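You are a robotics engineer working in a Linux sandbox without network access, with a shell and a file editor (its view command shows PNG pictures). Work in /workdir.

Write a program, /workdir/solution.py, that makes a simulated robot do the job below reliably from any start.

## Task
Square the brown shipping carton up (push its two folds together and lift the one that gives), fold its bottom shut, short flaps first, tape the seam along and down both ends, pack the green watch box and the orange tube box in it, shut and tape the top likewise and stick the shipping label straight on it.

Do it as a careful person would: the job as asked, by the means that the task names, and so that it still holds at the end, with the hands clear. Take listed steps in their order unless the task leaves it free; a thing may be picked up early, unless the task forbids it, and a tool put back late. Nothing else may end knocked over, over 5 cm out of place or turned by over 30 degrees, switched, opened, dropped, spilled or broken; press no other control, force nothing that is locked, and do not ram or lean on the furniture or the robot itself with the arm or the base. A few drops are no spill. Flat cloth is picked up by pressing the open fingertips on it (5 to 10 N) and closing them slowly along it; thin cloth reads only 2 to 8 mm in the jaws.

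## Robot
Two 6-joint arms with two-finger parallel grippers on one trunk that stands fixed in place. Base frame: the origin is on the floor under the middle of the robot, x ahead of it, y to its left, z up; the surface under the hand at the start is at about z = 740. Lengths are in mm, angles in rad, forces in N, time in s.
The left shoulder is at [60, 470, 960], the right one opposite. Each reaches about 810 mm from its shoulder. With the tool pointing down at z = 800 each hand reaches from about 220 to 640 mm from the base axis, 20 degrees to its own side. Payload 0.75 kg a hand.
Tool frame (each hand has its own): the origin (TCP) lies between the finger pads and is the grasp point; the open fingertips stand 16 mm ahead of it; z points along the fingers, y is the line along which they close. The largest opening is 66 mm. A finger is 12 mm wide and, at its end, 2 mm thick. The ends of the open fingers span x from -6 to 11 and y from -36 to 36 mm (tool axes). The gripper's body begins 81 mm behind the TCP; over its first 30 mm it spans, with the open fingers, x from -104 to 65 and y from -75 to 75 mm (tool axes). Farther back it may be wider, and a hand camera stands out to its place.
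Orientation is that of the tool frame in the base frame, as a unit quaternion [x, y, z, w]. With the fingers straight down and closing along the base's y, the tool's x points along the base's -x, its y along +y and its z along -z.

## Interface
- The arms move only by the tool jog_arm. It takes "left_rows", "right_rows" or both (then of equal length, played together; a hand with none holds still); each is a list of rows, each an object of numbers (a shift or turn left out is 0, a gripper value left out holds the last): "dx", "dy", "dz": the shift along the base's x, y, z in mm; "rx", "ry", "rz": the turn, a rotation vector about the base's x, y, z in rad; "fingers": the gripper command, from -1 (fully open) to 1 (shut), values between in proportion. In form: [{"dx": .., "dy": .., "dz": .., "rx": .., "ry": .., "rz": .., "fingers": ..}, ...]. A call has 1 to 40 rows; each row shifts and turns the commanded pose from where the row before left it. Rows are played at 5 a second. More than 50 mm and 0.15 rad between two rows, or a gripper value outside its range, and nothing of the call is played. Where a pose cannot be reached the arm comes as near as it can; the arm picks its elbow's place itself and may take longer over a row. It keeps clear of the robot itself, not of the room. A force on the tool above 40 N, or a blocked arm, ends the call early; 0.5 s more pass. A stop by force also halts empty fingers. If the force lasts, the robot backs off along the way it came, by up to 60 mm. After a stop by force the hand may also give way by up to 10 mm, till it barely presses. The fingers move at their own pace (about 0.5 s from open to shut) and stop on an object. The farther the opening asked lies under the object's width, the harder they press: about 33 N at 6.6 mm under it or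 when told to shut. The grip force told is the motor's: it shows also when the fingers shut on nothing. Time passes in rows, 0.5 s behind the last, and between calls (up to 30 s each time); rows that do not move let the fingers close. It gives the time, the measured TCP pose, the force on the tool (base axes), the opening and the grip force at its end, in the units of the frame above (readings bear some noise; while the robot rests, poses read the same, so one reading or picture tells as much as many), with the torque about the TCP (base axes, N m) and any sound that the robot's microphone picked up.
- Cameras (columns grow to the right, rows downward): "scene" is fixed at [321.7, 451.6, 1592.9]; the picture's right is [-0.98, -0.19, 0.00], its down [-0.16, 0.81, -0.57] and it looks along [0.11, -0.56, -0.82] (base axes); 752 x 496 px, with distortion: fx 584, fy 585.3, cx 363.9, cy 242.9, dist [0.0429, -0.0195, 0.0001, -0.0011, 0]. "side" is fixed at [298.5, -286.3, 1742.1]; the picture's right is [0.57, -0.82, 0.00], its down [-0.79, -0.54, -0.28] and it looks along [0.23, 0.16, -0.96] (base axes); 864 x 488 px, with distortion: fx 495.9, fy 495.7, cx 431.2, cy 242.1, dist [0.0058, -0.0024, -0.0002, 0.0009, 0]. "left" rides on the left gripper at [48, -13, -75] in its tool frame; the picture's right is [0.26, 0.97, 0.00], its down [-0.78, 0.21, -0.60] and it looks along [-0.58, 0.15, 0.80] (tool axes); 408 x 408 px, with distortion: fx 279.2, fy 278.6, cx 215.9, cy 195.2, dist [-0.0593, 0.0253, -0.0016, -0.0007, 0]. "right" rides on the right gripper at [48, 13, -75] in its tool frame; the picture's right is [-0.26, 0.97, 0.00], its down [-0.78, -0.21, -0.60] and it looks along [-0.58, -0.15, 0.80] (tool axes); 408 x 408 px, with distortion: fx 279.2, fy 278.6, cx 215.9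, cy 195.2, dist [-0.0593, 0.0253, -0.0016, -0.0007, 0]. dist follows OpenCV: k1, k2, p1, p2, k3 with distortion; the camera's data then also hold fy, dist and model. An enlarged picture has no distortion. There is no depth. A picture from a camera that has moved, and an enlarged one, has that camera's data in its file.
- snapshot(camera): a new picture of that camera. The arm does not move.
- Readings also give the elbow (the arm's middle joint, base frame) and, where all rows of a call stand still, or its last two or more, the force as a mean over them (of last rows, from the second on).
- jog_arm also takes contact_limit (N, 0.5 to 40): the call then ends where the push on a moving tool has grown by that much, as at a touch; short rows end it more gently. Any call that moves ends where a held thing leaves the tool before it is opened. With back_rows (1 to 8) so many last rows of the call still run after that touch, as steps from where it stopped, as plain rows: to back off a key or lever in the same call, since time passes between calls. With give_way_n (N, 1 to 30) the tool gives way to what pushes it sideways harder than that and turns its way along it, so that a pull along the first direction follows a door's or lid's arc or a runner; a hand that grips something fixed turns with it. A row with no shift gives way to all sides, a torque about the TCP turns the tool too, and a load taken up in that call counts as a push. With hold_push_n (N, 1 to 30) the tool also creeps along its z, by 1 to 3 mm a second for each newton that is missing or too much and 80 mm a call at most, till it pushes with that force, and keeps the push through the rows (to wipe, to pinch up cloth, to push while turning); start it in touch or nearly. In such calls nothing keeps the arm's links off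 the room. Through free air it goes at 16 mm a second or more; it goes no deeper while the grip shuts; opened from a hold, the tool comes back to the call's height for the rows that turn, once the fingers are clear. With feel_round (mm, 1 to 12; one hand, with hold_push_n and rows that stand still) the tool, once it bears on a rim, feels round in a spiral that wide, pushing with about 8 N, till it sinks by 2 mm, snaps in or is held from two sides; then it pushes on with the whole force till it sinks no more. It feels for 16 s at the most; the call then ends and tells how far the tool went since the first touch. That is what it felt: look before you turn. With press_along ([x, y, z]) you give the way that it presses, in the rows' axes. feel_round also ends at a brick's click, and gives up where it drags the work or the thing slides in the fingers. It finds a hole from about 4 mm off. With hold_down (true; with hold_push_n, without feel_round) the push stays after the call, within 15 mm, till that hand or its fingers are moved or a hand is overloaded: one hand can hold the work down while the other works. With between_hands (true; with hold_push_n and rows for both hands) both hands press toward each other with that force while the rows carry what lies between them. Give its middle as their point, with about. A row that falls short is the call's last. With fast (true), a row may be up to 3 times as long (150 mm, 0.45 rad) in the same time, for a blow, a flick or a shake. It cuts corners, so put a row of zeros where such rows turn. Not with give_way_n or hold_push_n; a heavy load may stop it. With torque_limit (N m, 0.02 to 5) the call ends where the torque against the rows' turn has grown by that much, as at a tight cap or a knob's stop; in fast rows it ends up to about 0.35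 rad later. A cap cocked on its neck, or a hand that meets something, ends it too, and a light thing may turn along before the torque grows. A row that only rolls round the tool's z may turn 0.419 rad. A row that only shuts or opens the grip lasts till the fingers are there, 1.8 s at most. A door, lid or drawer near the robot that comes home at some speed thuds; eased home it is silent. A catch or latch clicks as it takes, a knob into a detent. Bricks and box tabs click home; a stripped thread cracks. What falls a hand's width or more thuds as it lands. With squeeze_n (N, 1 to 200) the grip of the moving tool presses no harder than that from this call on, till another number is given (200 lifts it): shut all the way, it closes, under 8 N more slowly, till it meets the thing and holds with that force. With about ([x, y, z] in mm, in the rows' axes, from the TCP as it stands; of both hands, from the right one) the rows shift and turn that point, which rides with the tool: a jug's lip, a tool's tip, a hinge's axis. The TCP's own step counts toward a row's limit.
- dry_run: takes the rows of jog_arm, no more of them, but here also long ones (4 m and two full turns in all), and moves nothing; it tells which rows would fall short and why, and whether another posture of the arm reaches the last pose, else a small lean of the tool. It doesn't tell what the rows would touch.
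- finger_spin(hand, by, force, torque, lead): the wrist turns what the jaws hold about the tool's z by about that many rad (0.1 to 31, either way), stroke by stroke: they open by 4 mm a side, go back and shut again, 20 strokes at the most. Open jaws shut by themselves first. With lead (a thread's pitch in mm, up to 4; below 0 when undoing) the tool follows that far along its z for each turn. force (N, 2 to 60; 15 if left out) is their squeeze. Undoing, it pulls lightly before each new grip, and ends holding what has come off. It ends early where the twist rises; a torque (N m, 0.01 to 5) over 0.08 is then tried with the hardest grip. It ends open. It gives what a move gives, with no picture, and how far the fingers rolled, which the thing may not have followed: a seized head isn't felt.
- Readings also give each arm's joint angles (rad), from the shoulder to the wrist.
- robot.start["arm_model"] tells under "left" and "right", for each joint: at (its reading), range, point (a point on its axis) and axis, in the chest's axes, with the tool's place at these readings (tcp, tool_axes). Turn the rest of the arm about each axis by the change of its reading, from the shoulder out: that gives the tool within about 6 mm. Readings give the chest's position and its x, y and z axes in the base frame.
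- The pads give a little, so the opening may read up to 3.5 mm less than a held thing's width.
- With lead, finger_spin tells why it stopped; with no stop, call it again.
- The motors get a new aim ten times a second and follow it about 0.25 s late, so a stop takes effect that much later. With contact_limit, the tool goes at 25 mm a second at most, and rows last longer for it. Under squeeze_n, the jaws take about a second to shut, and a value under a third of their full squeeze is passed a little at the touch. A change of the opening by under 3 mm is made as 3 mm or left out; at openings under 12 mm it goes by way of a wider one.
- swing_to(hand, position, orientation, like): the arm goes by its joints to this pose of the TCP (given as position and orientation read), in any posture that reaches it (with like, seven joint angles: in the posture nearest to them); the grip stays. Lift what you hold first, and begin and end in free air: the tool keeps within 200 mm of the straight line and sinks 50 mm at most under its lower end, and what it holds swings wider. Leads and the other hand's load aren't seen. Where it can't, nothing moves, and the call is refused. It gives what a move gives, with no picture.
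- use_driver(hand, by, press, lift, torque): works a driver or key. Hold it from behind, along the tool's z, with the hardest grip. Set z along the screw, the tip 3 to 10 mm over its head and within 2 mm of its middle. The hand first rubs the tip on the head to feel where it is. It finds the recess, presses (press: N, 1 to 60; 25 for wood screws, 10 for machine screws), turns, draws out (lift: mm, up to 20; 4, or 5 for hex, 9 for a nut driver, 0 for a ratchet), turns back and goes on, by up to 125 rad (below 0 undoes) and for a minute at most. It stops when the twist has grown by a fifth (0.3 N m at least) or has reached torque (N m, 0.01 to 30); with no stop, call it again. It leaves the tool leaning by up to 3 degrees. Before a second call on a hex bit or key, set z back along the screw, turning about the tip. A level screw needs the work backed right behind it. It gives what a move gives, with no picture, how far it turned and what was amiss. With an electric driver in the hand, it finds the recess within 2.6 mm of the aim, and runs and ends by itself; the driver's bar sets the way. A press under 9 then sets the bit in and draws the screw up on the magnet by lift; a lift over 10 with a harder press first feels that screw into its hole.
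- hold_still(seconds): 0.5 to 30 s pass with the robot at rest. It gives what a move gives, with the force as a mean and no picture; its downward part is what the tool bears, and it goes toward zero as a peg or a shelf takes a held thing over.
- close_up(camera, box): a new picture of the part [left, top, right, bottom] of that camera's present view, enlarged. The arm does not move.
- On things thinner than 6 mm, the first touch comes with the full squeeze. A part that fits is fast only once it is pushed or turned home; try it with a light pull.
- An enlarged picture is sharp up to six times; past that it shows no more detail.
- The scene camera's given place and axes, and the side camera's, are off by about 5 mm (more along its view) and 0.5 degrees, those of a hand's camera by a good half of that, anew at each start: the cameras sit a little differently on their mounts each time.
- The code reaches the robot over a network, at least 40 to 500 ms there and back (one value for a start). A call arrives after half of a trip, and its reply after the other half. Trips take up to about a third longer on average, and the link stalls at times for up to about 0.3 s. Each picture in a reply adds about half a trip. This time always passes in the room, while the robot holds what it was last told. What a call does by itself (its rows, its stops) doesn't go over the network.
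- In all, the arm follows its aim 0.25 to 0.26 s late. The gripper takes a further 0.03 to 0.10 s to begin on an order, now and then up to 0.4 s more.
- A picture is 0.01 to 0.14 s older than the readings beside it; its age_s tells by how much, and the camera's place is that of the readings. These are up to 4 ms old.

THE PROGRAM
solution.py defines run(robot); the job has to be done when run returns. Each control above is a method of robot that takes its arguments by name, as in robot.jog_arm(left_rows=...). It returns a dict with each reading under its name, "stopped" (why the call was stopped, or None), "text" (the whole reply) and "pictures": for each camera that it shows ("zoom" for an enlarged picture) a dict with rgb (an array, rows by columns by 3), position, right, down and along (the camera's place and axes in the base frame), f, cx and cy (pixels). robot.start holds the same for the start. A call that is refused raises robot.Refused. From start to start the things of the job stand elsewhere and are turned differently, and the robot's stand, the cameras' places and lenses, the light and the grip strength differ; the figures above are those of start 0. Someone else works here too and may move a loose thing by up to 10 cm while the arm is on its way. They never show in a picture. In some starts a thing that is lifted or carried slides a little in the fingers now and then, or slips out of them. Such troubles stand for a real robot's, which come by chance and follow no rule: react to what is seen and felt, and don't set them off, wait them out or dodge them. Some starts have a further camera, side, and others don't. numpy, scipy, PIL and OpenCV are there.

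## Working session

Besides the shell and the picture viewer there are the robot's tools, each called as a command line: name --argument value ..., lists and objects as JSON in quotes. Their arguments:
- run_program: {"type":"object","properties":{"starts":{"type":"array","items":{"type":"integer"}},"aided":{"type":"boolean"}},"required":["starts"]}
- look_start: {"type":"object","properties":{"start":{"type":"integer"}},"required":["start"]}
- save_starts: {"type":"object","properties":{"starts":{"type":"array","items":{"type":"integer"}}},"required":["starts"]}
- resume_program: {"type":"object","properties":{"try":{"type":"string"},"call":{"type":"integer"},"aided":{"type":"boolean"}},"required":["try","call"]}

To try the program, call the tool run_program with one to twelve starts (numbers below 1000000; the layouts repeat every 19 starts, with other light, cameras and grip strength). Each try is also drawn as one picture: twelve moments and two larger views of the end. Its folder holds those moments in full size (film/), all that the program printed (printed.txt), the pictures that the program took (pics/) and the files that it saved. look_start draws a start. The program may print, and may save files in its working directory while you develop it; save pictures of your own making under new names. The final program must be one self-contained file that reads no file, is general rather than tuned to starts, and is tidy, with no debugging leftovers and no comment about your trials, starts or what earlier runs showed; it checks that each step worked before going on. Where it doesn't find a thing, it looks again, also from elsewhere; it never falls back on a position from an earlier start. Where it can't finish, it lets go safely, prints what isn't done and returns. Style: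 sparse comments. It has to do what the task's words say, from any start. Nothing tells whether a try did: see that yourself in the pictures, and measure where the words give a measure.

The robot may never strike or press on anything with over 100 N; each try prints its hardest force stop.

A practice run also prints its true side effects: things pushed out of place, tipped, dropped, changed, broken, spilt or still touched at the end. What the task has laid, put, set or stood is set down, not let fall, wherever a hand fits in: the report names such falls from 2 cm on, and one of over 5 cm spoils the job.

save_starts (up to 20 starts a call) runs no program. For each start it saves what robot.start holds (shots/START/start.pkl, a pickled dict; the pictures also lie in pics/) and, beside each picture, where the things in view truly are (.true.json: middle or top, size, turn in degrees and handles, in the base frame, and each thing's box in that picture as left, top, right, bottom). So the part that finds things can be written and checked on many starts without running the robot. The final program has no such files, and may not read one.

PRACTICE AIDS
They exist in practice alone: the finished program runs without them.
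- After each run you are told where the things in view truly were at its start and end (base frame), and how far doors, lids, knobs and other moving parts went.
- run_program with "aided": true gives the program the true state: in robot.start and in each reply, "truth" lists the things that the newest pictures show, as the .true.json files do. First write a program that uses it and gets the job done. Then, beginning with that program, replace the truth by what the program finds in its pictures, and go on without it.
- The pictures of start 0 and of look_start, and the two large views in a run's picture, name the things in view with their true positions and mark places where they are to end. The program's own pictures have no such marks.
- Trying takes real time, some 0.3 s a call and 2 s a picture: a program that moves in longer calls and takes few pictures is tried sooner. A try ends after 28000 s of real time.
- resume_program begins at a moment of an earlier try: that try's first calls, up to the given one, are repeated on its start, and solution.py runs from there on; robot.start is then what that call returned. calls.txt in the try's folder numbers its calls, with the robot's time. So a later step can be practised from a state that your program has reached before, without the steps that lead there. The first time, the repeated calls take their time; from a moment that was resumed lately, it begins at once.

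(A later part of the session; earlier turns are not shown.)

run_program --starts '[114,117,111,113,119]' --aided true

```text
start 114: the program ran to its end; ended at 1114 s after 817 calls; force stops 1, the hardest at 40 N; side effects: none; picture: runs/097_start114/film.png
truly, at the start (base frame, mm): brown shipping carton middle [430.0, -148.0, 742.0], turned -90.0 degrees; green watch box middle [455.0, 100.0, 770.0], turned -77.0 degrees; brown shipping carton inside top [383.0, -148.0, 818.0], turned -90.0 degrees; orange tube box middle [483.0, 223.0, 768.0], turned 162.0 degrees; shipping label middle [604.0, 140.0, 815.0], turned -90.0 degrees; brown shipping carton left wall middle [430.0, -118.0, 748.0], turned to 2.0 degrees (shut 90.0, open 0.0); brown shipping carton left bottom flap middle [343.0, -118.0, 748.0], turned to 0.0 degrees (shut 90.0, open 0.0); brown shipping carton front bottom flap middle [339.0, -148.0, 742.0], turned to 0.0 degrees (shut 90.0, open 0.0); brown shipping carton left top flap middle [517.0, -117.0, 748.0], turned to 0.0 degrees (shut 90.0, open 0.0); brown shipping carton front top flap middle [522.0, -147.0, 742.0], turned to 0.0 degrees (shut 90.0, open 0.0); brown shipping carton back wall middle [431.0, -298.0, 751.0], turned to 178.0 degrees (shut 90.0, open 0.0); brown shipping carton back bottom flap middle [340.0, -298.0, 751.0], turned to 0.0 degrees (shut 90.0, open 0.0); brown shipping carton back top flap middle [523.0, -297.0, 751.0], turned to 0.0 degrees (shut 90.0, open 0.0); order board middle [420.0, 170.0, 744.0], turned -90.0 degrees; label feeder middle [630.0, 140.0, 777.0], turned -90.0 degrees; red tape gun middle [495.0, -510.0, 769.0], turned 10.0 degrees
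truly, at the end (base frame, mm): brown shipping carton middle [398.0, -20.0, 795.0], turned 2.0 degrees; green watch box middle [396.0, -116.0, 766.0], turned -88.0 degrees; brown shipping carton inside top [401.0, -97.0, 748.0], turned 2.0 degrees; orange tube box middle [399.0, -110.0, 806.0], turned 92.0 degrees; shipping label middle [397.0, -60.0, 850.0], turned -88.0 degrees; brown shipping carton back top flap middle [401.0, -136.0, 848.0], turned to 90.2 degrees (shut 90.0, open 0.0); brown shipping carton back wall middle [403.0, -174.0, 795.0], turned to 89.7 degrees (shut 90.0, open 0.0); brown shipping carton left top flap middle [332.0, -100.0, 844.0], turned to 90.0 degrees (shut 90.0, open 0.0); brown shipping carton left wall middle [293.0, -101.0, 795.0], turned to 90.3 degrees (shut 90.0, open 0.0); red tape gun middle [497.0, -513.0, 769.0], turned 10.0 degrees; brown shipping carton right top flap middle [469.0, -94.0, 844.0], turned to 90.0 degrees (shut 90.0, open 0.0); brown shipping carton front top flap middle [399.0, -58.0, 848.0], turned to 90.3 degrees (shut 90.0, open 0.0); order board middle [420.0, 170.0, 744.0], turned -90.0 degrees; brown shipping carton back bottom flap middle [401.0, -136.0, 742.0], turned to 90.0 degrees (shut 90.0, open 0.0); brown shipping carton left bottom flap middle [332.0, -100.0, 745.0], turned to 89.7 degrees (shut 90.0, open 0.0)
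truly, parts that move: brown shipping carton left wall turns from 90 (shut) to 0 (open) degrees: 2 at the start, 2 to 135 on the way, 90.3 at the end; brown shipping carton left bottom flap turns from 90 (shut) to 0 (open) degrees: 0 at the start, 0 to 167.5 on the way, 89.7 at the end; brown shipping carton front bottom flap turns from 90 (shut) to 0 (open) degrees: 0 at the start, -5.5 to 90.4 on the way, 90 at the end; brown shipping carton left top flap turns from 90 (shut) to 0 (open) degrees: 0 at the start, 0 to 164.4 on the way, 90 at the end; brown shipping carton front top flap turns from 90 (shut) to 0 (open) degrees: 0 at the start, -65.4 to 90.3 on the way, 90.3 at the end; brown shipping carton back wall turns from 90 (shut) to 0 (open) degrees: 178 at the start, 45 to 178 on the way, 89.7 at the end; brown shipping carton back bottom flap turns from 90 (shut) to 0 (open) degrees: 0 at the start, -86.7 to 90.4 on the way, 90 at the end; brown shipping carton back top flap turns from 90 (shut) to 0 (open) degrees: 0 at the start, -71.9 to 90.3 on the way, 90.2 at the end

start 117: the program ran to its end; ended at 1460 s after 861 calls; force stops 0; side effects: none; picture: runs/097_start117/film.png
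truly, at the start (base frame, mm): brown shipping carton middle [448.0, -181.0, 742.0], turned -62.0 degrees; green watch box middle [355.0, 156.0, 770.0], turned 29.0 degrees; brown shipping carton inside top [406.0, -203.0, 818.0], turned -62.0 degrees; orange tube box middle [484.0, 79.0, 768.0], turned -121.0 degrees; shipping label middle [621.0, 72.0, 815.0], turned -90.0 degrees; brown shipping carton left bottom flap middle [357.0, -195.0, 748.0], turned to 0.0 degrees (shut 90.0, open 0.0); brown shipping carton front bottom flap middle [367.0, -223.0, 742.0], turned to 0.0 degrees (shut 90.0, open 0.0); brown shipping carton left wall middle [434.0, -154.0, 748.0], turned to 2.0 degrees (shut 90.0, open 0.0); brown shipping carton back bottom flap middle [437.0, -356.0, 751.0], turned to 0.0 degrees (shut 90.0, open 0.0); brown shipping carton back wall middle [518.0, -313.0, 751.0], turned to 178.0 degrees (shut 90.0, open 0.0); brown shipping carton left top flap middle [511.0, -113.0, 748.0], turned to 0.0 degrees (shut 90.0, open 0.0); brown shipping carton front top flap middle [529.0, -138.0, 742.0], turned to 0.0 degrees (shut 90.0, open 0.0); order board middle [425.0, 120.0, 744.0], turned -106.0 degrees; brown shipping carton back top flap middle [599.0, -271.0, 751.0], turned to 0.0 degrees (shut 90.0, open 0.0)
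truly, at the end (base frame, mm): brown shipping carton middle [404.0, -14.0, 795.0], turned 2.0 degrees; green watch box middle [408.0, -109.0, 764.0], turned 91.0 degrees; brown shipping carton inside top [406.0, -91.0, 748.0], turned 2.0 degrees; orange tube box middle [409.0, -101.0, 804.0], turned -88.0 degrees; shipping label middle [403.0, -50.0, 850.0], turned -88.0 degrees; order board middle [425.0, 120.0, 744.0], turned -106.0 degrees
truly, parts that move: brown shipping carton left bottom flap turns from 90 (shut) to 0 (open) degrees: 0 at the start, 0 to 167.2 on the way, 89.7 at the end; brown shipping carton front bottom flap turns from 90 (shut) to 0 (open) degrees: 0 at the start, -4.1 to 90.1 on the way, 90 at the end; brown shipping carton left wall turns from 90 (shut) to 0 (open) degrees: 2 at the start, 2 to 135 on the way, 89 at the end; brown shipping carton back bottom flap turns from 90 (shut) to 0 (open) degrees: 0 at the start, -60.9 to 90.7 on the way, 90 at the end; brown shipping carton back wall turns from 90 (shut) to 0 (open) degrees: 178 at the start, 45 to 178 on the way, 91 at the end; brown shipping carton left top flap turns from 90 (shut) to 0 (open) degrees: 0 at the start, 0 to 168.2 on the way, 90.9 at the end; brown shipping carton front top flap turns from 90 (shut) to 0 (open) degrees: 0 at the start, -66.7 to 89.7 on the way, 89.6 at the end; brown shipping carton back top flap turns from 90 (shut) to 0 (open) degrees: 0 at the start, -75.2 to 90.4 on the way, 90.2 at the end

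start 111: the program ran to its end; ended at 739 s after 327 calls; force stops 0; side effects: none; picture: runs/097_start111/film.png
truly, at the start (base frame, mm): brown shipping carton middle [376.0, -72.0, 742.0], turned -76.0 degrees; green watch box middle [322.0, 195.0, 770.0], turned 47.0 degrees; brown shipping carton inside top [330.0, -84.0, 818.0], turned -76.0 degrees; orange tube box middle [447.0, 209.0, 768.0], turned 47.0 degrees; shipping label middle [577.0, 234.0, 815.0], turned -104.0 degrees; brown shipping carton left wall middle [369.0, -43.0, 748.0], turned to 2.0 degrees (shut 90.0, open 0.0); brown shipping carton left bottom flap middle [284.0, -65.0, 748.0], turned to 0.0 degrees (shut 90.0, open 0.0); brown shipping carton front bottom flap middle [288.0, -95.0, 742.0], turned to 0.0 degrees (shut 90.0, open 0.0); brown shipping carton left top flap middle [453.0, -21.0, 748.0], turned to 0.0 degrees (shut 90.0, open 0.0); brown shipping carton front top flap middle [465.0, -50.0, 742.0], turned to 0.0 degrees (shut 90.0, open 0.0); brown shipping carton back wall middle [414.0, -218.0, 751.0], turned to 178.0 degrees (shut 90.0, open 0.0); brown shipping carton back bottom flap middle [325.0, -240.0, 751.0], turned to 0.0 degrees (shut 90.0, open 0.0); brown shipping carton back top flap middle [502.0, -195.0, 751.0], turned to 0.0 degrees (shut 90.0, open 0.0); order board middle [361.0, 232.0, 744.0], turned -90.0 degrees; label feeder middle [602.0, 228.0, 777.0], turned -104.0 degrees; red tape gun middle [440.0, -417.0, 769.0], turned 7.0 degrees
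truly, at the end (base frame, mm): brown shipping carton middle [364.0, -177.0, 869.0], turned -1.0 degrees; green watch box middle [322.0, 195.0, 770.0], turned 47.0 degrees; brown shipping carton inside top [365.0, -100.0, 916.0], turned -1.0 degrees; orange tube box middle [447.0, 209.0, 768.0], turned 47.0 degrees; shipping label middle [577.0, 234.0, 815.0], turned -104.0 degrees; brown shipping carton front bottom flap middle [364.0, -177.0, 960.0], turned to -1.0 degrees (shut 90.0, open 0.0); brown shipping carton left bottom flap middle [300.0, -100.0, 916.0], turned to 92.6 degrees (shut 90.0, open 0.0); red tape gun middle [440.0, -417.0, 769.0], turned 7.0 degrees; brown shipping carton back bottom flap middle [373.0, -1.0, 953.0], turned to -35.7 degrees (shut 90.0, open 0.0); brown shipping carton left wall middle [262.0, -98.0, 869.0], turned to 87.4 degrees (shut 90.0, open 0.0); brown shipping carton right bottom flap middle [437.0, -99.0, 917.0], turned to 92.1 degrees (shut 90.0, open 0.0); brown shipping carton front top flap middle [364.0, -176.0, 778.0], turned to 0.4 degrees (shut 90.0, open 0.0); order board middle [361.0, 232.0, 744.0], turned -90.0 degrees; brown shipping carton right wall middle [476.0, -101.0, 869.0], turned to 87.4 degrees (shut 90.0, open 0.0); brown shipping carton left top flap middle [262.0, -98.0, 782.0], turned to 0.1 degrees (shut 90.0, open 0.0); brown shipping carton back wall middle [373.0, -23.0, 869.0], turned to 92.6 degrees (shut 90.0, open 0.0)
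truly, parts that move: brown shipping carton left wall turns from 90 (shut) to 0 (open) degrees: 2 at the start, 2 to 135 on the way, 87.4 at the end; brown shipping carton left bottom flap turns from 90 (shut) to 0 (open) degrees: 0 at the start, 0 to 165.7 on the way, 92.6 at the end; brown shipping carton front bottom flap turns from 90 (shut) to 0 (open) degrees: 0 at the start, -4.1 to 0.3 on the way, -1 at the end; brown shipping carton left top flap turns from 90 (shut) to 0 (open) degrees: 0 at the start, 0 to 0.1 on the way, 0.1 at the end; brown shipping carton front top flap turns from 90 (shut) to 0 (open) degrees: 0 at the start, -0.9 to 2.7 on the way, 0.4 at the end; brown shipping carton back wall turns from 90 (shut) to 0 (open) degrees: 178 at the start, 45 to 178 on the way, 92.6 at the end; brown shipping carton back bottom flap turns from 90 (shut) to 0 (open) degrees: 0 at the start, -92 to 0 on the way, -35.7 at the end; brown shipping carton back top flap turns from 90 (shut) to 0 (open) degrees: 0 at the start, -1.3 to 1.5 on the way, 1.5 at the end

start 113: the program ran to its end; ended at 1107 s after 735 calls; force stops 0; side effects: none; picture: runs/097_start113/film.png
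truly, at the start (base frame, mm): brown shipping carton middle [457.0, -143.0, 742.0], turned -82.0 degrees; green watch box middle [334.0, 257.0, 770.0], turned 177.0 degrees; brown shipping carton inside top [410.0, -150.0, 818.0], turned -82.0 degrees; orange tube box middle [292.0, 169.0, 768.0], turned 179.0 degrees; shipping label middle [570.0, 149.0, 815.0], turned -103.0 degrees; brown shipping carton left bottom flap middle [366.0, -126.0, 748.0], turned to 0.0 degrees (shut 90.0, open 0.0); brown shipping carton left wall middle [453.0, -113.0, 748.0], turned to 2.0 degrees (shut 90.0, open 0.0); brown shipping carton front bottom flap middle [367.0, -156.0, 742.0], turned to 0.0 degrees (shut 90.0, open 0.0); brown shipping carton left top flap middle [539.0, -100.0, 748.0], turned to 0.0 degrees (shut 90.0, open 0.0); brown shipping carton front top flap middle [547.0, -130.0, 742.0], turned to 0.0 degrees (shut 90.0, open 0.0); brown shipping carton back bottom flap middle [389.0, -305.0, 751.0], turned to 0.0 degrees (shut 90.0, open 0.0); brown shipping carton back wall middle [479.0, -291.0, 751.0], turned to 178.0 degrees (shut 90.0, open 0.0); brown shipping carton right bottom flap middle [397.0, -334.0, 744.0], turned to -0.0 degrees (shut 90.0, open 0.0); brown shipping carton right wall middle [484.0, -321.0, 744.0], turned to 2.0 degrees (shut 90.0, open 0.0); brown shipping carton back top flap middle [569.0, -278.0, 751.0], turned to 0.0 degrees (shut 90.0, open 0.0); order board middle [370.0, 181.0, 744.0], turned -96.0 degrees
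truly, at the end (base frame, mm): brown shipping carton middle [366.0, -19.0, 795.0], turned 1.0 degrees; green watch box middle [370.0, -116.0, 764.0], turned -89.0 degrees; brown shipping carton inside top [368.0, -96.0, 748.0], turned 1.0 degrees; orange tube box middle [372.0, -101.0, 804.0], turned 91.0 degrees; shipping label middle [364.0, -57.0, 850.0], turned -90.0 degrees; order board middle [370.0, 180.0, 744.0], turned -96.0 degrees
truly, parts that move: brown shipping carton left bottom flap turns from 90 (shut) to 0 (open) degrees: 0 at the start, 0 to 167.4 on the way, 89.7 at the end; brown shipping carton left wall turns from 90 (shut) to 0 (open) degrees: 2 at the start, 2 to 135 on the way, 90.3 at the end; brown shipping carton front bottom flap turns from 90 (shut) to 0 (open) degrees: 0 at the start, -5.3 to 90.5 on the way, 90 at the end; brown shipping carton left top flap turns from 90 (shut) to 0 (open) degrees: 0 at the start, 0 to 165.4 on the way, 90 at the end; brown shipping carton front top flap turns from 90 (shut) to 0 (open) degrees: 0 at the start, -70.4 to 90.3 on the way, 90.3 at the end; brown shipping carton back bottom flap turns from 90 (shut) to 0 (open) degrees: 0 at the start, -92.4 to 90.5 on the way, 90 at the end; brown shipping carton back wall turns from 90 (shut) to 0 (open) degrees: 178 at the start, 45 to 178 on the way, 89.7 at the end; brown shipping carton right bottom flap turns from 90 (shut) to 0 (open) degrees: -0 at the start, -0 to 162.8 on the way, 89.7 at the end

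start 119: the program ran to its end; ended at 1105 s after 771 calls; force stops 0; side effects: none; picture: runs/097_start119/film.png
truly, at the start (base frame, mm): brown shipping carton middle [378.0, -127.0, 742.0], turned -83.0 degrees; green watch box middle [333.0, 130.0, 768.0], turned -163.0 degrees; brown shipping carton inside top [331.0, -133.0, 818.0], turned -83.0 degrees; orange tube box middle [468.0, 262.0, 768.0], turned -81.0 degrees; shipping label middle [575.0, 116.0, 815.0], turned -83.0 degrees; brown shipping carton left bottom flap middle [287.0, -108.0, 748.0], turned to 0.0 degrees (shut 90.0, open 0.0); brown shipping carton front bottom flap middle [287.0, -138.0, 742.0], turned to 0.0 degrees (shut 90.0, open 0.0); brown shipping carton left wall middle [374.0, -97.0, 748.0], turned to 2.0 degrees (shut 90.0, open 0.0); brown shipping carton back bottom flap middle [304.0, -287.0, 751.0], turned to 0.0 degrees (shut 90.0, open 0.0); brown shipping carton back wall middle [395.0, -276.0, 751.0], turned to 178.0 degrees (shut 90.0, open 0.0); order board middle [396.0, 208.0, 744.0], turned -105.0 degrees; brown shipping carton left top flap middle [461.0, -87.0, 748.0], turned to 0.0 degrees (shut 90.0, open 0.0); brown shipping carton front top flap middle [468.0, -117.0, 742.0], turned to 0.0 degrees (shut 90.0, open 0.0); brown shipping carton back top flap middle [486.0, -266.0, 751.0], turned to 0.0 degrees (shut 90.0, open 0.0); label feeder middle [601.0, 119.0, 777.0], turned -83.0 degrees
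truly, at the end (base frame, mm): brown shipping carton middle [359.0, -21.0, 795.0], turned 0.0 degrees; green watch box middle [360.0, -113.0, 764.0], turned -90.0 degrees; brown shipping carton inside top [358.0, -98.0, 748.0], turned 0.0 degrees; orange tube box middle [362.0, -105.0, 804.0], turned -89.0 degrees; shipping label middle [358.0, -59.0, 850.0], turned -90.0 degrees; brown shipping carton back top flap middle [364.0, -137.0, 848.0], turned to 90.2 degrees (shut 90.0, open 0.0); brown shipping carton back wall middle [364.0, -175.0, 795.0], turned to 92.4 degrees (shut 90.0, open 0.0); red tape gun middle [427.0, -501.0, 769.0], turned 10.0 degrees; brown shipping carton left top flap middle [292.0, -96.0, 844.0], turned to 90.0 degrees (shut 90.0, open 0.0); brown shipping carton right top flap middle [430.0, -100.0, 844.0], turned to 90.6 degrees (shut 90.0, open 0.0); brown shipping carton front top flap middle [358.0, -59.0, 848.0], turned to 90.3 degrees (shut 90.0, open 0.0); brown shipping carton left wall middle [254.0, -97.0, 795.0], turned to 87.6 degrees (shut 90.0, open 0.0); order board middle [396.0, 208.0, 744.0], turned -105.0 degrees; brown shipping carton back bottom flap middle [364.0, -137.0, 742.0], turned to 90.0 degrees (shut 90.0, open 0.0); brown shipping carton right wall middle [468.0, -99.0, 795.0], turned to 87.6 degrees (shut 90.0, open 0.0); brown shipping carton left bottom flap middle [292.0, -96.0, 745.0], turned to 89.7 degrees (shut 90.0, open 0.0)
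truly, parts that move: brown shipping carton left bottom flap turns from 90 (shut) to 0 (open) degrees: 0 at the start, 0 to 168.5 on the way, 89.7 at the end; brown shipping carton front bottom flap turns from 90 (shut) to 0 (open) degrees: 0 at the start, -7.5 to 90.3 on the way, 90 at the end; brown shipping carton left wall turns from 90 (shut) to 0 (open) degrees: 2 at the start, 2 to 135 on the way, 87.6 at the end; brown shipping carton back bottom flap turns from 90 (shut) to 0 (open) degrees: 0 at the start, -87.8 to 90.3 on the way, 90 at the end; brown shipping carton back wall turns from 90 (shut) to 0 (open) degrees: 178 at the start, 45 to 178 on the way, 92.4 at the end; brown shipping carton left top flap turns from 90 (shut) to 0 (open) degrees: 0 at the start, 0 to 168.3 on the way, 90 at the end; brown shipping carton front top flap turns from 90 (shut) to 0 (open) degrees: 0 at the start, -66.1 to 90.4 on the way, 90.3 at the end; brown shipping carton back top flap turns from 90 (shut) to 0 (open) degrees: 0 at the start, -73.2 to 90.4 on the way, 90.2 at the end
```

```bash
cd /workdir; dev/lg 097 "^== end|TROUBLE|GAVE|VISION|TAPE|askew|force on|thud|crack" | cut -c1-200; echo; sed -n '/^== 1/,/^== 2/p' runs/097_start114/log.txt | cut -c1-230 | head -70
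```

```text
#### 097_start111
TROUBLE the carton is not to be seen standing
TROUBLE the carton is not to be seen standing
TROUBLE the carton is not to be seen standing
  VISION FAIL
  VISION FAIL
TROUBLE the right hand has no room
  VISION FAIL
TROUBLE the right hand has no room
  VISION FAIL
TROUBLE the right hand has no room
  VISION FAIL
TROUBLE the right hand has no room
  VISION FAIL
TROUBLE the right hand has no room
  VISION FAIL
TROUBLE the right hand has no room
  VISION FAIL
TROUBLE the right hand has no room
  VISION FAIL
TROUBLE the right hand has no room
  VISION FAIL
TROUBLE the right hand has no room
  VISION FAIL
GAVE UP the right hand has no room
#### 097_start113
  TAPE (True,)
  TAPE (True,)
  planned ('askew', 0.0)
== end t=1106 calls 735 cpu 65
#### 097_start114
  TAPE (True,)
  TAPE (True,)
  NOTE stopped in row 1 (right hand): the force on the tool passed its limit at 40 N (the readings are from after the stop); the commanded pose is now the measured one
  planned ('askew', 0.3941500301982458)
== end t=1114 calls 817 cpu 68
#### 097_start117
  TAPE (True,)
  NOTE heard: thud / stopped in row 6 (left hand): the held thing left the tool; the commanded pose is now the measured one
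TROUBLE the left hand was held up (stopped in row 6 (left hand): the held thing left the tool; the commanded pose is now the measured one)
  TAPE (True,)
  planned ('askew', -0.5426632176965893)
== end t=1460 calls 861 cpu 77
#### 097_start119
  TAPE (True,)
  TAPE (True,)
  planned ('askew', -0.813994826544884)
== end t=1104 calls 771 cpu 63

== 1 square the carton t=92 calls 48 cpu 9
  match flat    [ 432 -222]  -90 views 3 clear 0.65 shown 2.9 like 0.96 err [0 0] 0
  flap 2 true -0.0
  planned (np.float64(7.662641453276279), array([ 440.  , -215.  ,   -1.47]))
  choose right rub room 12.0 (0, 90) [ 0.6   0.49  1.65 -0.02  0.99  0.51]
  match flat    [ 432 -222]  -90 views 2 clear 0.66 shown 1.6 like 0.99 err [0 0] 0
  match flat    [ 443 -220]  -87 views 3 clear 0.64 shown 2.9 like 0.99 err [-1 -1] -0
  choose right lever room 12.0 (52,) [ 0.95  0.11  2.53 -1.48  0.49 -2.57]
  choose left hold room 12.0 (-95, 46, 0.2) [ 0.93  1.    0.96  0.57  0.55 -0.78]
  match flat    [ 444 -220]  -87 views 4 clear 0.63 shown 1.9 like 0.87 err [ 0 -1] -0
held       t=141 L [ 418 -126  754] [-7  9 20] R [ 309 -275  744] [-1 -1  2] op 65.9 65.9 lw=2 rw=2 [array([ 440.23, -145.09,  742.  ]), -86.69305012559542, 0]
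under      t=143 L [ 419 -126  754] [-4  6 18] R [ 320 -275  743] [-8 -4 10] op 65.9 65.9 lw=2 rw=2 [array([ 441.23, -146.08,  742.  ]), -86.69305012559542, 0]
lever 6 [0. 0. 5.] [1. 1. 1.] t=143 L [ 419 -126  754] [-4  7 20] R [ 322 -275  749] [ 0  1 -4] op 65.9 65.9 bbf=-2 lw=2 rw=2 [array([ 441.23, -146.08,  742.  ]), -86.69305012559542, 0]
lever 14 [2. 0. 7.] [2. 1. 2.] t=144 L [ 419 -126  754] [ 1  1 18] R [ 323 -275  758] [-5 -2 -5] op 65.9 65.9 bbf=-8 lw=2 rw=2 [array([ 441.23, -146.08,  742.  ]), -86.69305012559542, 0]
lever 24 [4. 0. 8.] [3. 2. 3.] t=146 L [ 420 -125  754] [ 4 -2 16] R [ 327 -276  768] [-4 -1 -8] op 65.9 65.9 bbf=-16 lw=2 rw=2 [array([ 442.23, -146.08,  742.  ]), -85.69305012559542, 0]
lever 36 [5. 0. 7.] [1. 4. 4.] t=147 L [ 421 -125  754] [ 0  4 17] R [ 338 -277  781] [-5 -2 -7] op 65.9 65.9 bbf=-26 lw=2 rw=2 [array([ 445.23, -145.06,  742.  ]), -84.69305012559542, 0]
lever 48 [7. 0. 6.] [-0.  6.  4.] t=148 L [ 423 -124  754] [ 5  0 16] R [ 350 -278  792] [-8 -3 -4] op 65.9 65.9 bbf=-36 lw=2 rw=2 [array([ 447.22, -144.05,  742.  ]), -82.69305012559542, 0]
lever 60 [8. 0. 5.] [-0.  4.  2.] t=149 L [ 423 -123  753] [ 8 -2 18] R [ 363 -276  802] [-6 -1 -3] op 65.9 65.9 bbf=-50 lw=2 rw=2 [array([ 447.22, -144.05,  742.  ]), -82.69305012559542, 0]
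lever 72 [9. 0. 3.] [0. 3. 1.] t=150 L [ 423 -123  753] [ 7 -2 17] R [ 378 -274  809] [-8 -2  2] op 65.9 65.9 bbf=-63 lw=2 rw=2 [array([ 447.22, -144.05,  742.  ]), -82.69305012559542, 0]
lever 84 [9. 0. 1.] [-1.  3. -1.] t=151 L [ 423 -123  753] [ 7  5 18] R [ 395 -273  813] [-8 -2  2] op 65.9 65.9 bbf=-79 lw=2 rw=2 [array([ 447.22, -144.05,  742.  ]), -82.69305012559542, 0]
lever 90 [8. 0. 0.] [-1.  2.  0.] t=152 L [ 423 -123  753] [ 6  5 20] R [ 404 -272  812] [-7 -2  4] op 65.9 65.9 bbf=-87 lw=2 rw=2 [array([ 447.22, -144.05,  742.  ]), -82.69305012559542, 0]
off        t=155 L [ 423 -124  753] [-1  4 12] R [ 318 -274  814] [ 2  2 -2] op 65.9 65.9 bbf=-42 lw=2 rw=2 [array([ 448.23, -145.04,  742.  ]), -81.69305012559542, 0]
  match flat    [ 456 -218]  -82 views 3 clear 0.55 shown 2.8 like 0.98 err [-2 -1] -1
  flap 40 true 41.5
  choose right carry room 4.0 (-1, 0) [ 1.02  0.26  2.57 -1.99  0.66  1.1 ]
  match flat    [ 457 -218]  -82 views 3 clear 0.57 shown 2.2 like 0.89 err [-1  0] -0
pinched    t=176 L [ 291  381 1065] [2 0 0] R [ 378 -255  776] [-4 -3 10] op 65.9 3.0 bbf=-37 lw=2 rw=2 [array([ 447.22, -143.05,  742.  ]), -81.69305012559542, 0]
  choose left push room 20.0 (0.25, 1) [ 0.68  0.24  1.46  0.55  0.95 -0.87]
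bent       t=194 L [ 404 -140  952] [-4  8 -4] R [ 378 -115 1055] [ 0 -3  4] op 0.0 3.0 bbf=-27 lw=135 rw=135 [array([ 437.97, -284.1 ,  928.  ]), -90.69305012559542, 13]
released   t=197 L [387   9 919] [ 3 -3 -3] R [ 372 -112 1053] [-1 -1 -1] op 0.0 2.6 bbf=-28 lw=84 rw=84 [array([ 417.29, -157.21,  867.  ]), -93.69305012559542, 14]
upright    t=209 R [  36 -105   29] [5 2 0] op 0.0 2.6 [ 409 -100 1007] yaw 3 tilt 9 skew 8 [  0   0   0 -46] [0 0 0 0]
down       t=213 R [  36 -103   31] [-6 -3 10] op 0.0 2.6 [409 -94 927] yaw 3 tilt 3 skew 8 [  0   0   0 -42] [ 0  2  0 -2]
  fit  views 3 clear 0.43 shown 2.9 err [-1 -1  0] 0 skew 0 [0 0 0 0]
seen       t=219 R [ -90 -188  203] [3 1 1] op 0.0 65.5 [404 -95 922] yaw 3 tilt 0 skew 8 [  0   0   0 -40] [ 0  1  0 -1]
== 2 fold the far short flap of the bottom t=219 calls 126 cpu 14
== 10 fold the near short flap of the top t=836 calls 595 cpu 54
  choose right fold room 20.0 (0, 1, 12) [ 0.81  0.58  1.27  0.49  1.81 -0.88]
  fit? views 2 clear 0.48 shown 1.1 err [ 0 -1  0] -0 skew -0 [-3 -1  0  0]
fold 0     t=845 R [-132  -12   64] [-1 -2 18] op 46.2 0.0 [398 -96 848] yaw 2 tilt 0 skew 0 [ 87 -31   0 -32] [90 90 90 90]
fold 12    t=846 R [-115  -12   63] [-3 -2 14] op 46.2 0.0 [398 -96 848] yaw 2 tilt 0 skew 0 [ 87 -31  13 -32] [90 90 90 90]
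fold 25    t=847 R [-97 -13  56] [-3 -2 10] op 46.2 0.0 [398 -96 848] yaw 2 tilt 0 skew 0 [ 87 -31  28 -32] [90 90 90 90]
fold 37    t=849 R [-86 -13  49] [-5 -5  4] op 46.2 0.0 [398 -96 848] yaw 2 tilt 0 skew 0 [ 87 -31  38 -32] [90 90 90 90]
fold 50    t=850 R [-77 -13  41] [-7 -5  3] op 46.2 0.0 [399 -95 848] yaw 2 tilt 0 skew 0 [ 87 -31  47 -32] [90 90 90 90]
fold 62    t=852 R [-68 -13  30] [-5 -3  4] op 46.2 0.0 [399 -95 848] yaw 2 tilt 0 skew 0 [ 87 -31  58 -32] [90 90 90 90]
fold 75    t=853 R [-60 -13  15] [-5 -4  4] op 46.2 0.0 [399 -95 848] yaw 2 tilt 0 skew 0 [ 87 -31  74 -32] [90 90 90 90]
fold 90    t=854 R [-57 -13   0] [4 4 2] op 46.2 0.0 [399 -95 848] yaw 2 tilt 0 skew 0 [ 87 -31  90 -32] [90 90 90 90]
fold 101   t=855 R [-58 -13 -11] [3 3 2] op 46.2 0.0 [399 -95 848] yaw 2 tilt 0 skew 0 [ 87 -31 102 -32] [90 90 90 90]
fold 113   t=856 R [-60 -12 -21] [3 3 4] op 46.2 0.0 [399 -95 848] yaw 2 tilt 0 skew 0 [ 87 -31 114 -32] [90 90 90 90]
fold 125   t=858 R [-63 -12 -30] [3 3 2] op 46.2 0.0 [399 -95 848] yaw 2 tilt 0 skew 0 [ 87 -31 124 -32] [90 90 90 90]
creased    t=861 R [-56 -12  66] [ 0  0 -3] op 46.2 0.0 [398 -95 848] yaw 2 tilt 0 skew 0 [ 87 -31  63 -32] [90 90 90 90]
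  fit  views 3 clear 0.52 shown 2.9 err [-1  0  0] -1 skew -0 [-3 -1  1  0]
seen       t=864 R [  36 -180  173] [7 1 1] op 46.2 65.9 [398 -95 848] yaw 2 tilt 0 skew 0 [ 87 -31  63 -32] [90 90 90 90]
  choose right straddle room 20.0 (-10, 1, -12) [ 0.95  0.33  1.63  0.1   1.03 -0.78]
  fit? views 3 clear 0.47 shown 1.5 err [-1  0  0] -0 skew -0 [-3 -1  1  0]
astride    t=875 R [-84  15 -34] [0 0 3] op 46.2 65.9 [398 -95 848] yaw 2 tilt 0 skew 0 [ 87 -31 121 -32] [90 90 90 90]
nip 0.3    t=876 R [-86  15 -35] [3 4 2] op 46.2 47.4 [398 -95 848] yaw 2 tilt 0 skew 0 [ 87 -31 129 -32] [90 90 90 90]
nip 0.7    t=878 R [-95  15 -36] [4 6 1] op 46.2 30.7 [400 -96 848] yaw 2 tilt 0 skew 0 [ 87 -31 142 -32] [90 90 90 90]
nip 1.0    t=879 R [-103   15  -37] [3 3 1] op 46.2 12.9 [400 -97 848] yaw 2 tilt 0 skew 0 [ 87 -31 164 -32] [90 90 90 90]
nipped     t=882 R [-88  14  49] [ 0  0 -3] op 46.2 65.9 [400 -97 848] yaw 2 tilt 0 skew 0 [ 87 -31  86 -32] [90 90 90 90]
  fit  views 3 clear 0.51 shown 3.0 err [0 0 0] -0 skew -0 [-3 -1  2  0]
seen       t=884 R [ -31 -168  241] [ 1  1 -2] op 46.2 65.9 [400 -97 848] yaw 2 tilt 0 skew 0 [ 87 -31  86 -32] [90 90 90 90]
== 11 fold the long flaps of the top and tape them t=884 calls 634 cpu 57
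  choose left push room 20.0 (0, -1) [ 0.61  0.6   1.87  1.94  0.99 -0.93]
  choose right push room 20.0 (0, 1) [ 0.12  0.53  2.03  1.47  1.28 -1.04]
  fit? views 2 clear 0.52 shown 2.0 err [ 0 -1  0] -0 skew -0 [-3 -1  2  0]
fold -32 -32 t=898 L [-10 106  40] [ 0  0 -2] R [  21 -108   41] [ 0 -1 -3] op 0.0 0.0 [400 -97 848] yaw 2 tilt 0 skew 0 [ 87 -31  86 -32] [90 90 90 90]
fold -22 -22 t=900 L [-8 98 45] [ 0  0 -2] R [  22 -100   47] [ 2  0 -3] op 0.0 0.0 [400 -97 848] yaw 2 tilt 0 skew 0 [ 87 -21  86 -24] [90 90 90 90]
fold -12 -12 t=901 L [-8 91 46] [ 0  2 -4] R [ 20 -91  51] [ 0 -2 -3] op 0.0 0.0 [400 -97 848] yaw 2 tilt 0 skew 0 [ 87 -13  86 -13] [90 90 90 90]
fold -3 -3 t=902 L [-9 82 53] [-3  6  0] R [ 20 -82  52] [ 1 -4 -2] op 0.0 0.0 [400 -97 848] yaw 2 tilt 0 skew 0 [87 -2 86 -2] [90 90 90 90]
fold 6 6   t=903 L [-10  72  55] [-4  6  2] R [ 19 -71  54] [-3 -4  1] op 0.0 0.0 [400 -97 848] yaw 2 tilt 0 skew 0 [87  9 86  9] [90 90 90 90]
```

```bash
cd /workdir && sed -n '/^== 4/,$p' runs/097_start111/log.txt | cut -c1-250 | head -60
```

```text
== 4 fold the long flaps of the bottom and tape them t=626 calls 267 cpu 136
  choose right slide room 20.0 (0, -1) [ 0.32  0.23  1.37  0.05  1.6  -0.54]
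  fit? views 3 clear 0.45 shown 1.7 err [-2  0  0] 180 skew 1 [ -5 -35  -8  32]
  fit  views 3 clear 0.39 shown 2.7 err [0 1 0] -180 skew 1 [ -5 -35   4  32]
  VISION FAIL
seen       t=656 R [131 109 251] [1 2 2] op 0.0 65.9 [371 -98 922] yaw 180 tilt 0 skew 3 [ 93  -1  92 -36] [0 0 0 2]
  choose right fold room -9.1 (0, 1, 0) [0.81 0.36 1.37 0.6  0.96 0.59]
     pose 7 [375.57 -68.12 975.48] q [0.7  0.26 1.69 0.75 0.85 0.3 ] room 0.96 part 6 gap -9.1 to [ 366.41 -175.94  959.79] trunk 0 50.0
Trying again to fold the long flaps of the bottom and tape them: the right hand has no room.
TROUBLE the right hand has no room
trouble    t=656 R [131 109 251] [1 2 2] op 0.0 65.9 [371 -98 922] yaw 180 tilt 0 skew 3 [ 93  -1  92 -36] [0 0 0 2]
  fit  views 3 clear 0.39 shown 2.7 err [0 0 0] -180 skew 1 [ -1 -35   4  36]
  VISION FAIL
seen       t=665 R [135 168 220] [1 1 3] op 0.0 65.9 [371 -98 922] yaw 180 tilt 0 skew 3 [ 93  -1  92 -36] [0 0 0 2]
  choose right fold room -7.3 (0, 1, 0) [0.8  0.36 1.37 0.6  0.96 0.58]
     pose 7 [375.75 -69.13 975.48] q [0.7  0.26 1.69 0.76 0.85 0.29] room 0.96 part 6 gap -7.3 to [ 366.98 -174.34  960.  ] trunk 0 50.0
Trying again to fold the long flaps of the bottom and tape them: the right hand has no room.
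TROUBLE the right hand has no room
trouble    t=665 R [135 168 220] [1 1 3] op 0.0 65.9 [371 -98 922] yaw 180 tilt 0 skew 3 [ 93  -1  92 -36] [0 0 0 2]
  fit  views 3 clear 0.39 shown 2.7 err [0 0 0] -180 skew 1 [ -1 -35   4  36]
  VISION FAIL
seen       t=673 R [139 140 256] [ 0  0 -2] op 0.0 65.9 [371 -98 922] yaw 180 tilt 0 skew 3 [ 93  -1  92 -36] [0 0 0 2]
  choose right fold room -7.3 (0, 1, 0) [0.8  0.36 1.37 0.6  0.96 0.58]
     pose 7 [375.75 -69.13 975.48] q [0.7  0.26 1.69 0.76 0.85 0.29] room 0.96 part 6 gap -7.3 to [ 366.98 -174.34  960.  ] trunk 0 50.0
Trying again to fold the long flaps of the bottom and tape them: the right hand has no room.
TROUBLE the right hand has no room
trouble    t=673 R [139 140 256] [ 0  0 -2] op 0.0 65.9 [371 -98 922] yaw 180 tilt 0 skew 3 [ 93  -1  92 -36] [0 0 0 2]
  fit  views 3 clear 0.40 shown 2.7 err [0 0 0] -180 skew 1 [ -1 -35   4  36]
  VISION FAIL
seen       t=681 R [101 161 212] [-2 -1 -1] op 0.0 65.9 [371 -98 922] yaw 180 tilt 0 skew 3 [ 93  -1  92 -36] [0 0 0 2]
  choose right fold room -7.3 (0, 1, 0) [0.8  0.36 1.37 0.6  0.96 0.58]
     pose 7 [375.75 -69.13 975.48] q [0.7  0.26 1.69 0.76 0.85 0.29] room 0.96 part 6 gap -7.3 to [ 366.98 -174.34  960.  ] trunk 0 50.0
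Trying again to fold the long flaps of the bottom and tape them: the right hand has no room.
TROUBLE the right hand has no room
trouble    t=681 R [101 161 212] [-2 -1 -1] op 0.0 65.9 [371 -98 922] yaw 180 tilt 0 skew 3 [ 93  -1  92 -36] [0 0 0 2]
  fit  views 3 clear 0.39 shown 2.7 err [0 0 0] -180 skew 1 [ -1 -35   4  36]
  VISION FAIL
seen       t=690 R [140 142 258] [ 2  0 -2] op 0.0 65.9 [371 -98 922] yaw 180 tilt 0 skew 3 [ 93  -1  92 -36] [0 0 0 2]
  choose right fold room -7.3 (0, 1, 0) [0.8  0.36 1.37 0.6  0.96 0.58]
     pose 7 [375.7  -68.85 975.48] q [0.7  0.26 1.69 0.76 0.85 0.29] room 0.96 part 6 gap -7.3 to [ 367.12 -174.06  960.  ] trunk 0 50.0
Trying again to fold the long flaps of the bottom and tape them: the right hand has no room.
TROUBLE the right hand has no room
trouble    t=690 R [140 142 258] [ 2  0 -2] op 0.0 65.9 [371 -98 922] yaw 180 tilt 0 skew 3 [ 93  -1  92 -36] [0 0 0 2]
  fit  views 3 clear 0.40 shown 2.7 err [0 0 0] -180 skew 1 [ -1 -35   4  36]
  VISION FAIL
seen       t=698 R [ 73 133 258] [-2 -2 -2] op 0.0 65.9 [371 -98 922] yaw 180 tilt 0 skew 3 [ 93  -1  92 -36] [0 0 0 2]
  choose right fold room -7.3 (0, 1, 0) [0.8  0.36 1.37 0.6  0.96 0.58]
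     pose 7 [375.7  -69.13 975.48] q [0.7  0.26 1.69 0.76 0.85 0.29] room 0.96 part 6 gap -7.3 to [ 367.12 -174.35  960.  ] trunk 0 50.0
Trying again to fold the long flaps of the bottom and tape them: the right hand has no room.
TROUBLE the right hand has no room
trouble    t=698 R [ 73 133 258] [-2 -2 -2] op 0.0 65.9 [371 -98 922] yaw 180 tilt 0 skew 3 [ 93  -1  92 -36] [0 0 0 2]
  fit  views 3 clear 0.41 shown 2.7 err [0 0 0] -180 skew 1 [ -1 -35   4  36]
  VISION FAIL
seen       t=707 R [ 95 166 269] [-3  0 -2] op 0.0 65.9 [371 -98 922] yaw 180 tilt 0 skew 3 [ 93  -1  92 -36] [0 0 0 2]
  choose right fold room -7.3 (0, 1, 0) [0.8  0.36 1.37 0.6  0.96 0.58]
     pose 7 [375.75 -69.13 975.48] q [0.7  0.26 1.69 0.76 0.85 0.29] room 0.96 part 6 gap -7.3 to [ 366.98 -174.34  960.  ] trunk 0 50.0
Trying again to fold the long flaps of the bottom and tape them: the right hand has no room.
TROUBLE the right hand has no room
trouble    t=707 R [ 95 166 269] [-3  0 -2] op 0.0 65.9 [371 -98 922] yaw 180 tilt 0 skew 3 [ 93  -1  92 -36] [0 0 0 2]
  fit  views 3 clear 0.39 shown 2.7 err [0 0 0] -180 skew 1 [ -1 -35   4  36]
```

```bash
cd /workdir && sed -n '/^== 1 /,/^== 4/p' runs/097_start111/log.txt | grep -v "^fold\|^nip\|^     pose" | cut -c1-210 | head -90
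```

```text
== 1 square the carton t=101 calls 45 cpu 10
  match flat    [ 397 -142]  -75 views 3 clear 0.64 shown 2.8 like 0.96 err [0 0] 0
  flap 0 true -0.0
  planned (np.float64(7.455840173352783), array([ 440.  , -140.  ,   -1.47]))
  choose right rub room 12.0 (0, 0) [ 0.77  0.55  1.53 -0.01  1.08  2.1 ]
  match flat    [ 397 -142]  -75 views 2 clear 0.66 shown 1.5 like 0.97 err [0 1] 0
  match flat    [ 434 -146]  -73 views 3 clear 0.66 shown 2.7 like 0.99 err [-2  0] -1
  choose right lever room 10.9 (48,) [ 0.95  0.16  2.5  -1.86  0.46 -2.29]
  choose left hold room 12.0 (-95, 52, 0.55) [ 1.13  0.79  1.35 -0.63  0.42  0.76]
  match flat    [ 435 -146]  -73 views 4 clear 0.63 shown 2.0 like 0.84 err [-1 -1] -1
held       t=160 L [389 -59 753] [-1  1 13] R [ 316 -234  744] [ 0 -1 -2] op 65.9 65.9 lw=2 [array([413.43, -74.23, 742.  ]), -72.35099709005955, 0]
under      t=161 L [389 -59 753] [-2  3 14] R [ 329 -229  744] [-4 -2  2] op 65.9 65.9 lw=2 [array([413.43, -74.23, 742.  ]), -72.35099709005955, 0]
lever 6 [0. 0. 2.] [0. 2. 2.] t=163 L [389 -59 753] [-3  7 18] R [ 330 -229  748] [-1  1 -4] op 65.9 65.9 bbf=-2 lw=2 [array([413.43, -74.23, 742.  ]), -72.35099709005955, 0]
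lever 14 [1. 0. 6.] [-1.  3.  1.] t=164 L [391 -60 753] [-1  3 16] R [ 333 -229  759] [-2 -1 -6] op 65.9 65.9 bbf=-10 lw=2 [array([414.44, -75.22, 742.  ]), -72.35099709005955, 0]
lever 24 [3. 1. 7.] [0. 4. 3.] t=166 L [391 -60 753] [ 3  2 13] R [ 337 -229  769] [-3 -1 -8] op 65.9 65.9 bbf=-18 lw=2 [array([415.44, -75.21, 742.  ]), -71.35099709005955, 0]
lever 36 [5. 2. 7.] [-1.  6.  2.] t=167 L [392 -60 753] [ 3  1 13] R [ 347 -228  783] [-4 -2 -6] op 65.9 65.9 bbf=-30 lw=2 [array([417.43, -74.18, 742.  ]), -70.35099709005955, 0]
lever 48 [6. 2. 6.] [-3.  4.  2.] t=169 L [392 -59 753] [ 5  3 14] R [ 359 -224  795] [-5 -2 -5] op 65.9 65.9 bbf=-42 lw=2 [array([418.42, -73.17, 742.  ]), -70.35099709005955, 0]
lever 60 [7. 2. 4.] [-1.  3.  3.] t=170 L [392 -59 752] [ 6  1 14] R [ 370 -219  802] [-5 -2 -4] op 65.9 65.9 bbf=-53 lw=2 [array([418.42, -73.17, 742.  ]), -70.35099709005955, 0]
lever 72 [8. 2. 3.] [-2.  3. -0.] t=172 L [391 -60 752] [ 7  2 14] R [ 386 -214  811] [-8 -3  2] op 65.9 65.9 bbf=-69 lw=2 [array([417.42, -73.18, 742.  ]), -69.35099709005955, 0]
lever 84 [7. 2. 1.] [-1.  2.  1.] t=174 L [390 -60 753] [ 7  0 15] R [ 400 -209  812] [-8 -3  2] op 65.9 65.9 bbf=-83 lw=2 [array([417.42, -73.18, 742.  ]), -69.35099709005955, 0]
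lever 90 [7. 2. 0.] [-2.  1.  0.] t=175 L [390 -60 753] [ 6  1 15] R [ 409 -205  813] [-6 -2  4] op 65.9 65.9 bbf=-92 lw=2 [array([417.42, -73.18, 742.  ]), -69.35099709005955, 0]
off        t=178 L [390 -60 753] [-1  3 12] R [ 324 -230  813] [ 2  2 -2] op 65.9 65.9 bbf=-45 lw=2 [array([417.43, -74.18, 742.  ]), -69.35099709005955, 0]
  match flat    [ 444 -143]  -70 views 3 clear 0.55 shown 2.8 like 0.97 err [0 0] -0
  flap 42 true 45.4
  choose right carry room 4.0 (-1, 0) [ 0.99  0.28  2.51 -2.22  0.6   1.2 ]
  match flat    [ 444 -143]  -69 views 3 clear 0.56 shown 2.2 like 0.84 err [1 1] -0
pinched    t=205 L [ 252  300 1105] [ 1 -1  0] R [ 376 -196  776] [-2 -1  4] op 65.9 2.6 bbf=-41 lw=2 rw=2 [array([417.42, -73.18, 742.  ]), -69.35099709005955, 0]
  choose left push room 20.0 (0.25, 1) [ 0.75  0.23  1.48  0.42  0.85 -0.87]
bent       t=222 L [ 410 -136  950] [-2  8 -5] R [ 378 -115 1053] [ 1 -5  5] op 0.0 2.6 bbf=-33 lw=135 rw=135 [array([ 439.81, -283.94,  927.  ]), -92.35099709005955, 9]
released   t=226 L [389  10 918] [ 3 -3 -2] R [ 371 -109 1051] [-1 -2 -1] op 0.0 2.6 bbf=-30 lw=85 rw=85 [array([ 414.38, -158.22,  866.  ]), -93.35099709005955, 13]
upright    t=240 R [  38 -105   26] [4 3 0] op 0.0 2.6 [ 373 -104 1002] yaw 3 tilt 14 skew 7 [  0   0   0 -49] [0 0 0 0]
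down       t=245 R [  38 -103   29] [-3 -1  4] op 0.0 2.6 [373 -99 927] yaw 4 tilt 3 skew 7 [  0   0   0 -43] [ 0  1  0 -1]
  fit  views 3 clear 0.43 shown 2.8 err [0 0 0] 0 skew 1 [ 0  0  0 -2]
seen       t=256 R [  48 -225  190] [ 1  0 -2] op 0.0 65.9 [ 368 -100  922] yaw 4 tilt 0 skew 7 [  0   0   0 -42] [ 0  1  0 -1]
== 2 fold the far short flap of the bottom t=256 calls 120 cpu 14
  choose right fold room 9.8 (30, -1, -12) [ 0.75  0.27  1.54 -0.23  0.6  -1.06]
  fit? views 2 clear 0.48 shown 1.4 err [0 0 0] 0 skew 1 [ 0  0  0 -2]
creased    t=298 R [45  5 65] [ 0  0 -2] op 0.0 0.0 [374 -97 922] yaw 3 tilt 0 skew 3 [ 70  -1   0 -42] [0 1 0 0]
  fit  views 3 clear 0.46 shown 2.7 err [0 0 0] 0 skew 1 [-2  1  0 -2]
seen       t=301 R [ -25 -126  217] [1 2 1] op 0.0 65.9 [374 -97 922] yaw 3 tilt 0 skew 3 [ 70  -1   0 -42] [0 1 0 0]
  choose right straddle room 14.4 (0, 1, -12) [ 0.74  0.73  0.69 -0.01  1.75  2.33]
  fit? views 3 clear 0.46 shown 1.9 err [0 1 0] 0 skew 1 [-2  1  0 -2]
astride    t=322 R [ 83 -10 -38] [1 1 4] op 0.0 65.9 [374 -97 922] yaw 3 tilt 0 skew 3 [123  -1   0 -42] [0 1 0 0]
  NOTE stopped in row 4 (right hand): the held thing left the tool; the commanded pose is now the measured one
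  NOTE stopped in row 4 (right hand): the held thing left the tool; the commanded pose is now the measured one
  NOTE stopped in row 5 (right hand): the held thing left the tool; the commanded pose is now the measured one
  fit  views 3 clear 0.46 shown 2.7 err [0 0 0] -0 skew 0 [ 2  1  0 -2]
seen       t=336 R [ 81 -42 205] [ 2  1 -1] op 0.0 65.9 [ 375 -100  922] yaw 4 tilt 0 skew 3 [126  -1   0 -42] [0 1 0 0]
== 3 fold the near short flap of the bottom t=336 calls 161 cpu 19
  choose right fold room 18.0 (-30, 1, -12) [ 0.76  0.27  1.54  0.75  1.55 -0.46]
  fit? views 2 clear 0.47 shown 1.2 err [0 0 0] -0 skew 0 [ 2  1  0 -2]
creased    t=372 R [-50  21  70] [ 0  1 -1] op 0.0 0.0 [375 -99 922] yaw 4 tilt 0 skew 3 [ 93  -1  67 -42] [0 1 0 1]
  fit  views 3 clear 0.44 shown 2.8 err [0 0 0] -1 skew -1 [-1  1  1 -2]
seen       t=377 R [ 110 -113  172] [3 1 0] op 0.0 65.9 [375 -99 922] yaw 4 tilt 0 skew 3 [ 93  -1  67 -42] [0 1 0 1]
  choose right straddle room 12.1 (-18, 1, -12) [ 0.92  0.12  1.69  0.21  1.11 -0.74]
  fit? views 3 clear 0.46 shown 1.5 err [0 1 0] -1 skew -1 [-1  1  1 -2]
astride    t=392 R [-82  13 -36] [1 0 4] op 0.0 65.9 [375 -99 922] yaw 4 tilt 0 skew 3 [ 93  -1 124 -42] [0 1 0 1]
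  NOTE stopped in row 4 (right hand): the held thing left the tool; the commanded pose is now the measured one
  fit  views 3 clear -0.06 shown 2.5 err [  28   56 -265] -15 skew 2 [ -5  29 -23  -2]
  fit  views 3 clear -0.05 shown 2.1 err [ 107  -47 -265] -70 skew -6 [ -1   1 -31  -2]
  fit  views 3 clear -0.05 shown 2.7 [ 318.16 -124.62    0.16] -0.7199999999999998 [ 92.   8.  92. -44.]
  fit  views 3 clear -0.08 shown 2.0 [188.81 -36.09  -0.16] -8.719999999999999 [92.  0. 88. 24.]
  fit  views 3 clear -0.07 shown 2.7 [ 326.97 -149.09    0.  ] 0.28000000000000025 [ 88.   4.  92. -44.]
  fit  views 3 clear -0.05 shown 1.6 [205.31  23.91  -0.43] -8.719999999999999 [92. 24. 92.  0.]
  fit  views 3 clear -0.08 shown 2.5 [ 314.03 -149.19    0.17] 3.2800000000000002 [ 88.   0.  92. -40.]
  fit  views 3 clear -0.06 shown 1.9 [ 233.44 -267.56   -0.74] 1.2800000000000002 [ 92.   0.  92. -44.]
  fit  views 3 clear -0.08 shown 2.8 [ 349.66 -108.22   -0.04] -0.7199999999999998 [ 92.   0.  84. -44.]
  fit  views 3 clear -0.07 shown 2.3 [ 502.5  -291.38    0.34] 2.2800000000000002 [ 92.   0.  92. -56.]
Trying again to fold the near short flap of the bottom: the carton is not to be seen standing.
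TROUBLE the carton is not to be seen standing
trouble    t=450 L [ 259  301 1109] [0 0 0] R [  88 -152 1163] [-1  3  0] op 0.0 65.9 bbf=-42 btf=1 fbf=-1 ftf=1 lbf=93 lw=87 rbf=123 rw=87 [array([  73.73, -191.08, 1067.  ]), -14.350997090059556, 64]
  fit  views 3 clear -0.05 shown 2.5 err [  -7  188 -154] 55 skew -2 [ -1 -23 -27  -2]
  fit  views 3 clear -0.05 shown 1.5 err [  22   52 -154] 73 skew 4 [ -1  17 -31  -2]
  fit  views 3 clear -0.07 shown 2.6 err [  53  106 -271] -2 skew -2 [ -1  -3 -31  58]
  fit  views 3 clear 0.02 shown 1.7 err [  36  -38 -271] -4 skew -2 [ -1 -11 -31  -2]
  fit  views 3 clear -0.09 shown 2.6 [ 336.44 -109.16   -0.29] 4.28 [ 88.   0.  92. -44.]
  fit  views 3 clear -0.06 shown 1.7 [ 207.19 -273.84    0.92] 1.2800000000000002 [ 96.   0.  92. -44.]
  fit  views 3 clear -0.07 shown 2.5 err [ 101   19 -245] 27 skew -5 [ -5  -3 -31  -2]
  fit  views 3 clear -0.01 shown 2.4 err [  89  -33 -245] -22 skew 7 [ -1   1 -19  -2]
  fit  views 3 clear -0.07 shown 2.6 [ 319.38 -116.09    0.05] -0.7199999999999998 [ 92. -12.  92. -48.]
  fit  views 3 clear -0.06 shown 1.8 [ 186.94 -174.66    0.82] -0.7199999999999998 [100.   0.  92. -44.]
Trying again to fold the near short flap of the bottom: the carton is not to be seen standing.
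TROUBLE the carton is not to be seen standing
trouble    t=529 L [ 262  297 1096] [-1  0  0] R [ 138  -75 1127] [-1  4  0] op 0.0 65.9 bbf=-42 btf=1 fbf=-1 ftf=1 lbf=93 lw=87 rbf=123 rw=87 [array([ 112.95, -121.63, 1035.  ]), -16.350997090059558, 69]
  fit  views 3 clear -0.06 shown 2.5 err [  58  239 -228] 86 skew -5 [  0 -27 -19  -2]
  fit  views 3 clear -0.04 shown 1.9 err [ -82  191 -228] 116 skew -4 [  4   1 -31   6]
  fit  views 3 clear -0.07 shown 2.7 err [ -29  101 -284] -85 skew 2 [  0  21 -27  -2]
  fit  views 3 clear -0.08 shown 1.5 err [  79  -77 -284] -20 skew -5 [  0 -11 -31  -2]
  fit  views 3 clear -0.08 shown 2.7 err [  95   97 -345] -23 skew -3 [  0  21 -31  30]
  fit  views 3 clear -0.04 shown 2.0 err [ 127  -39 -345] -78 skew 8 [  0   1 -27  -2]
```

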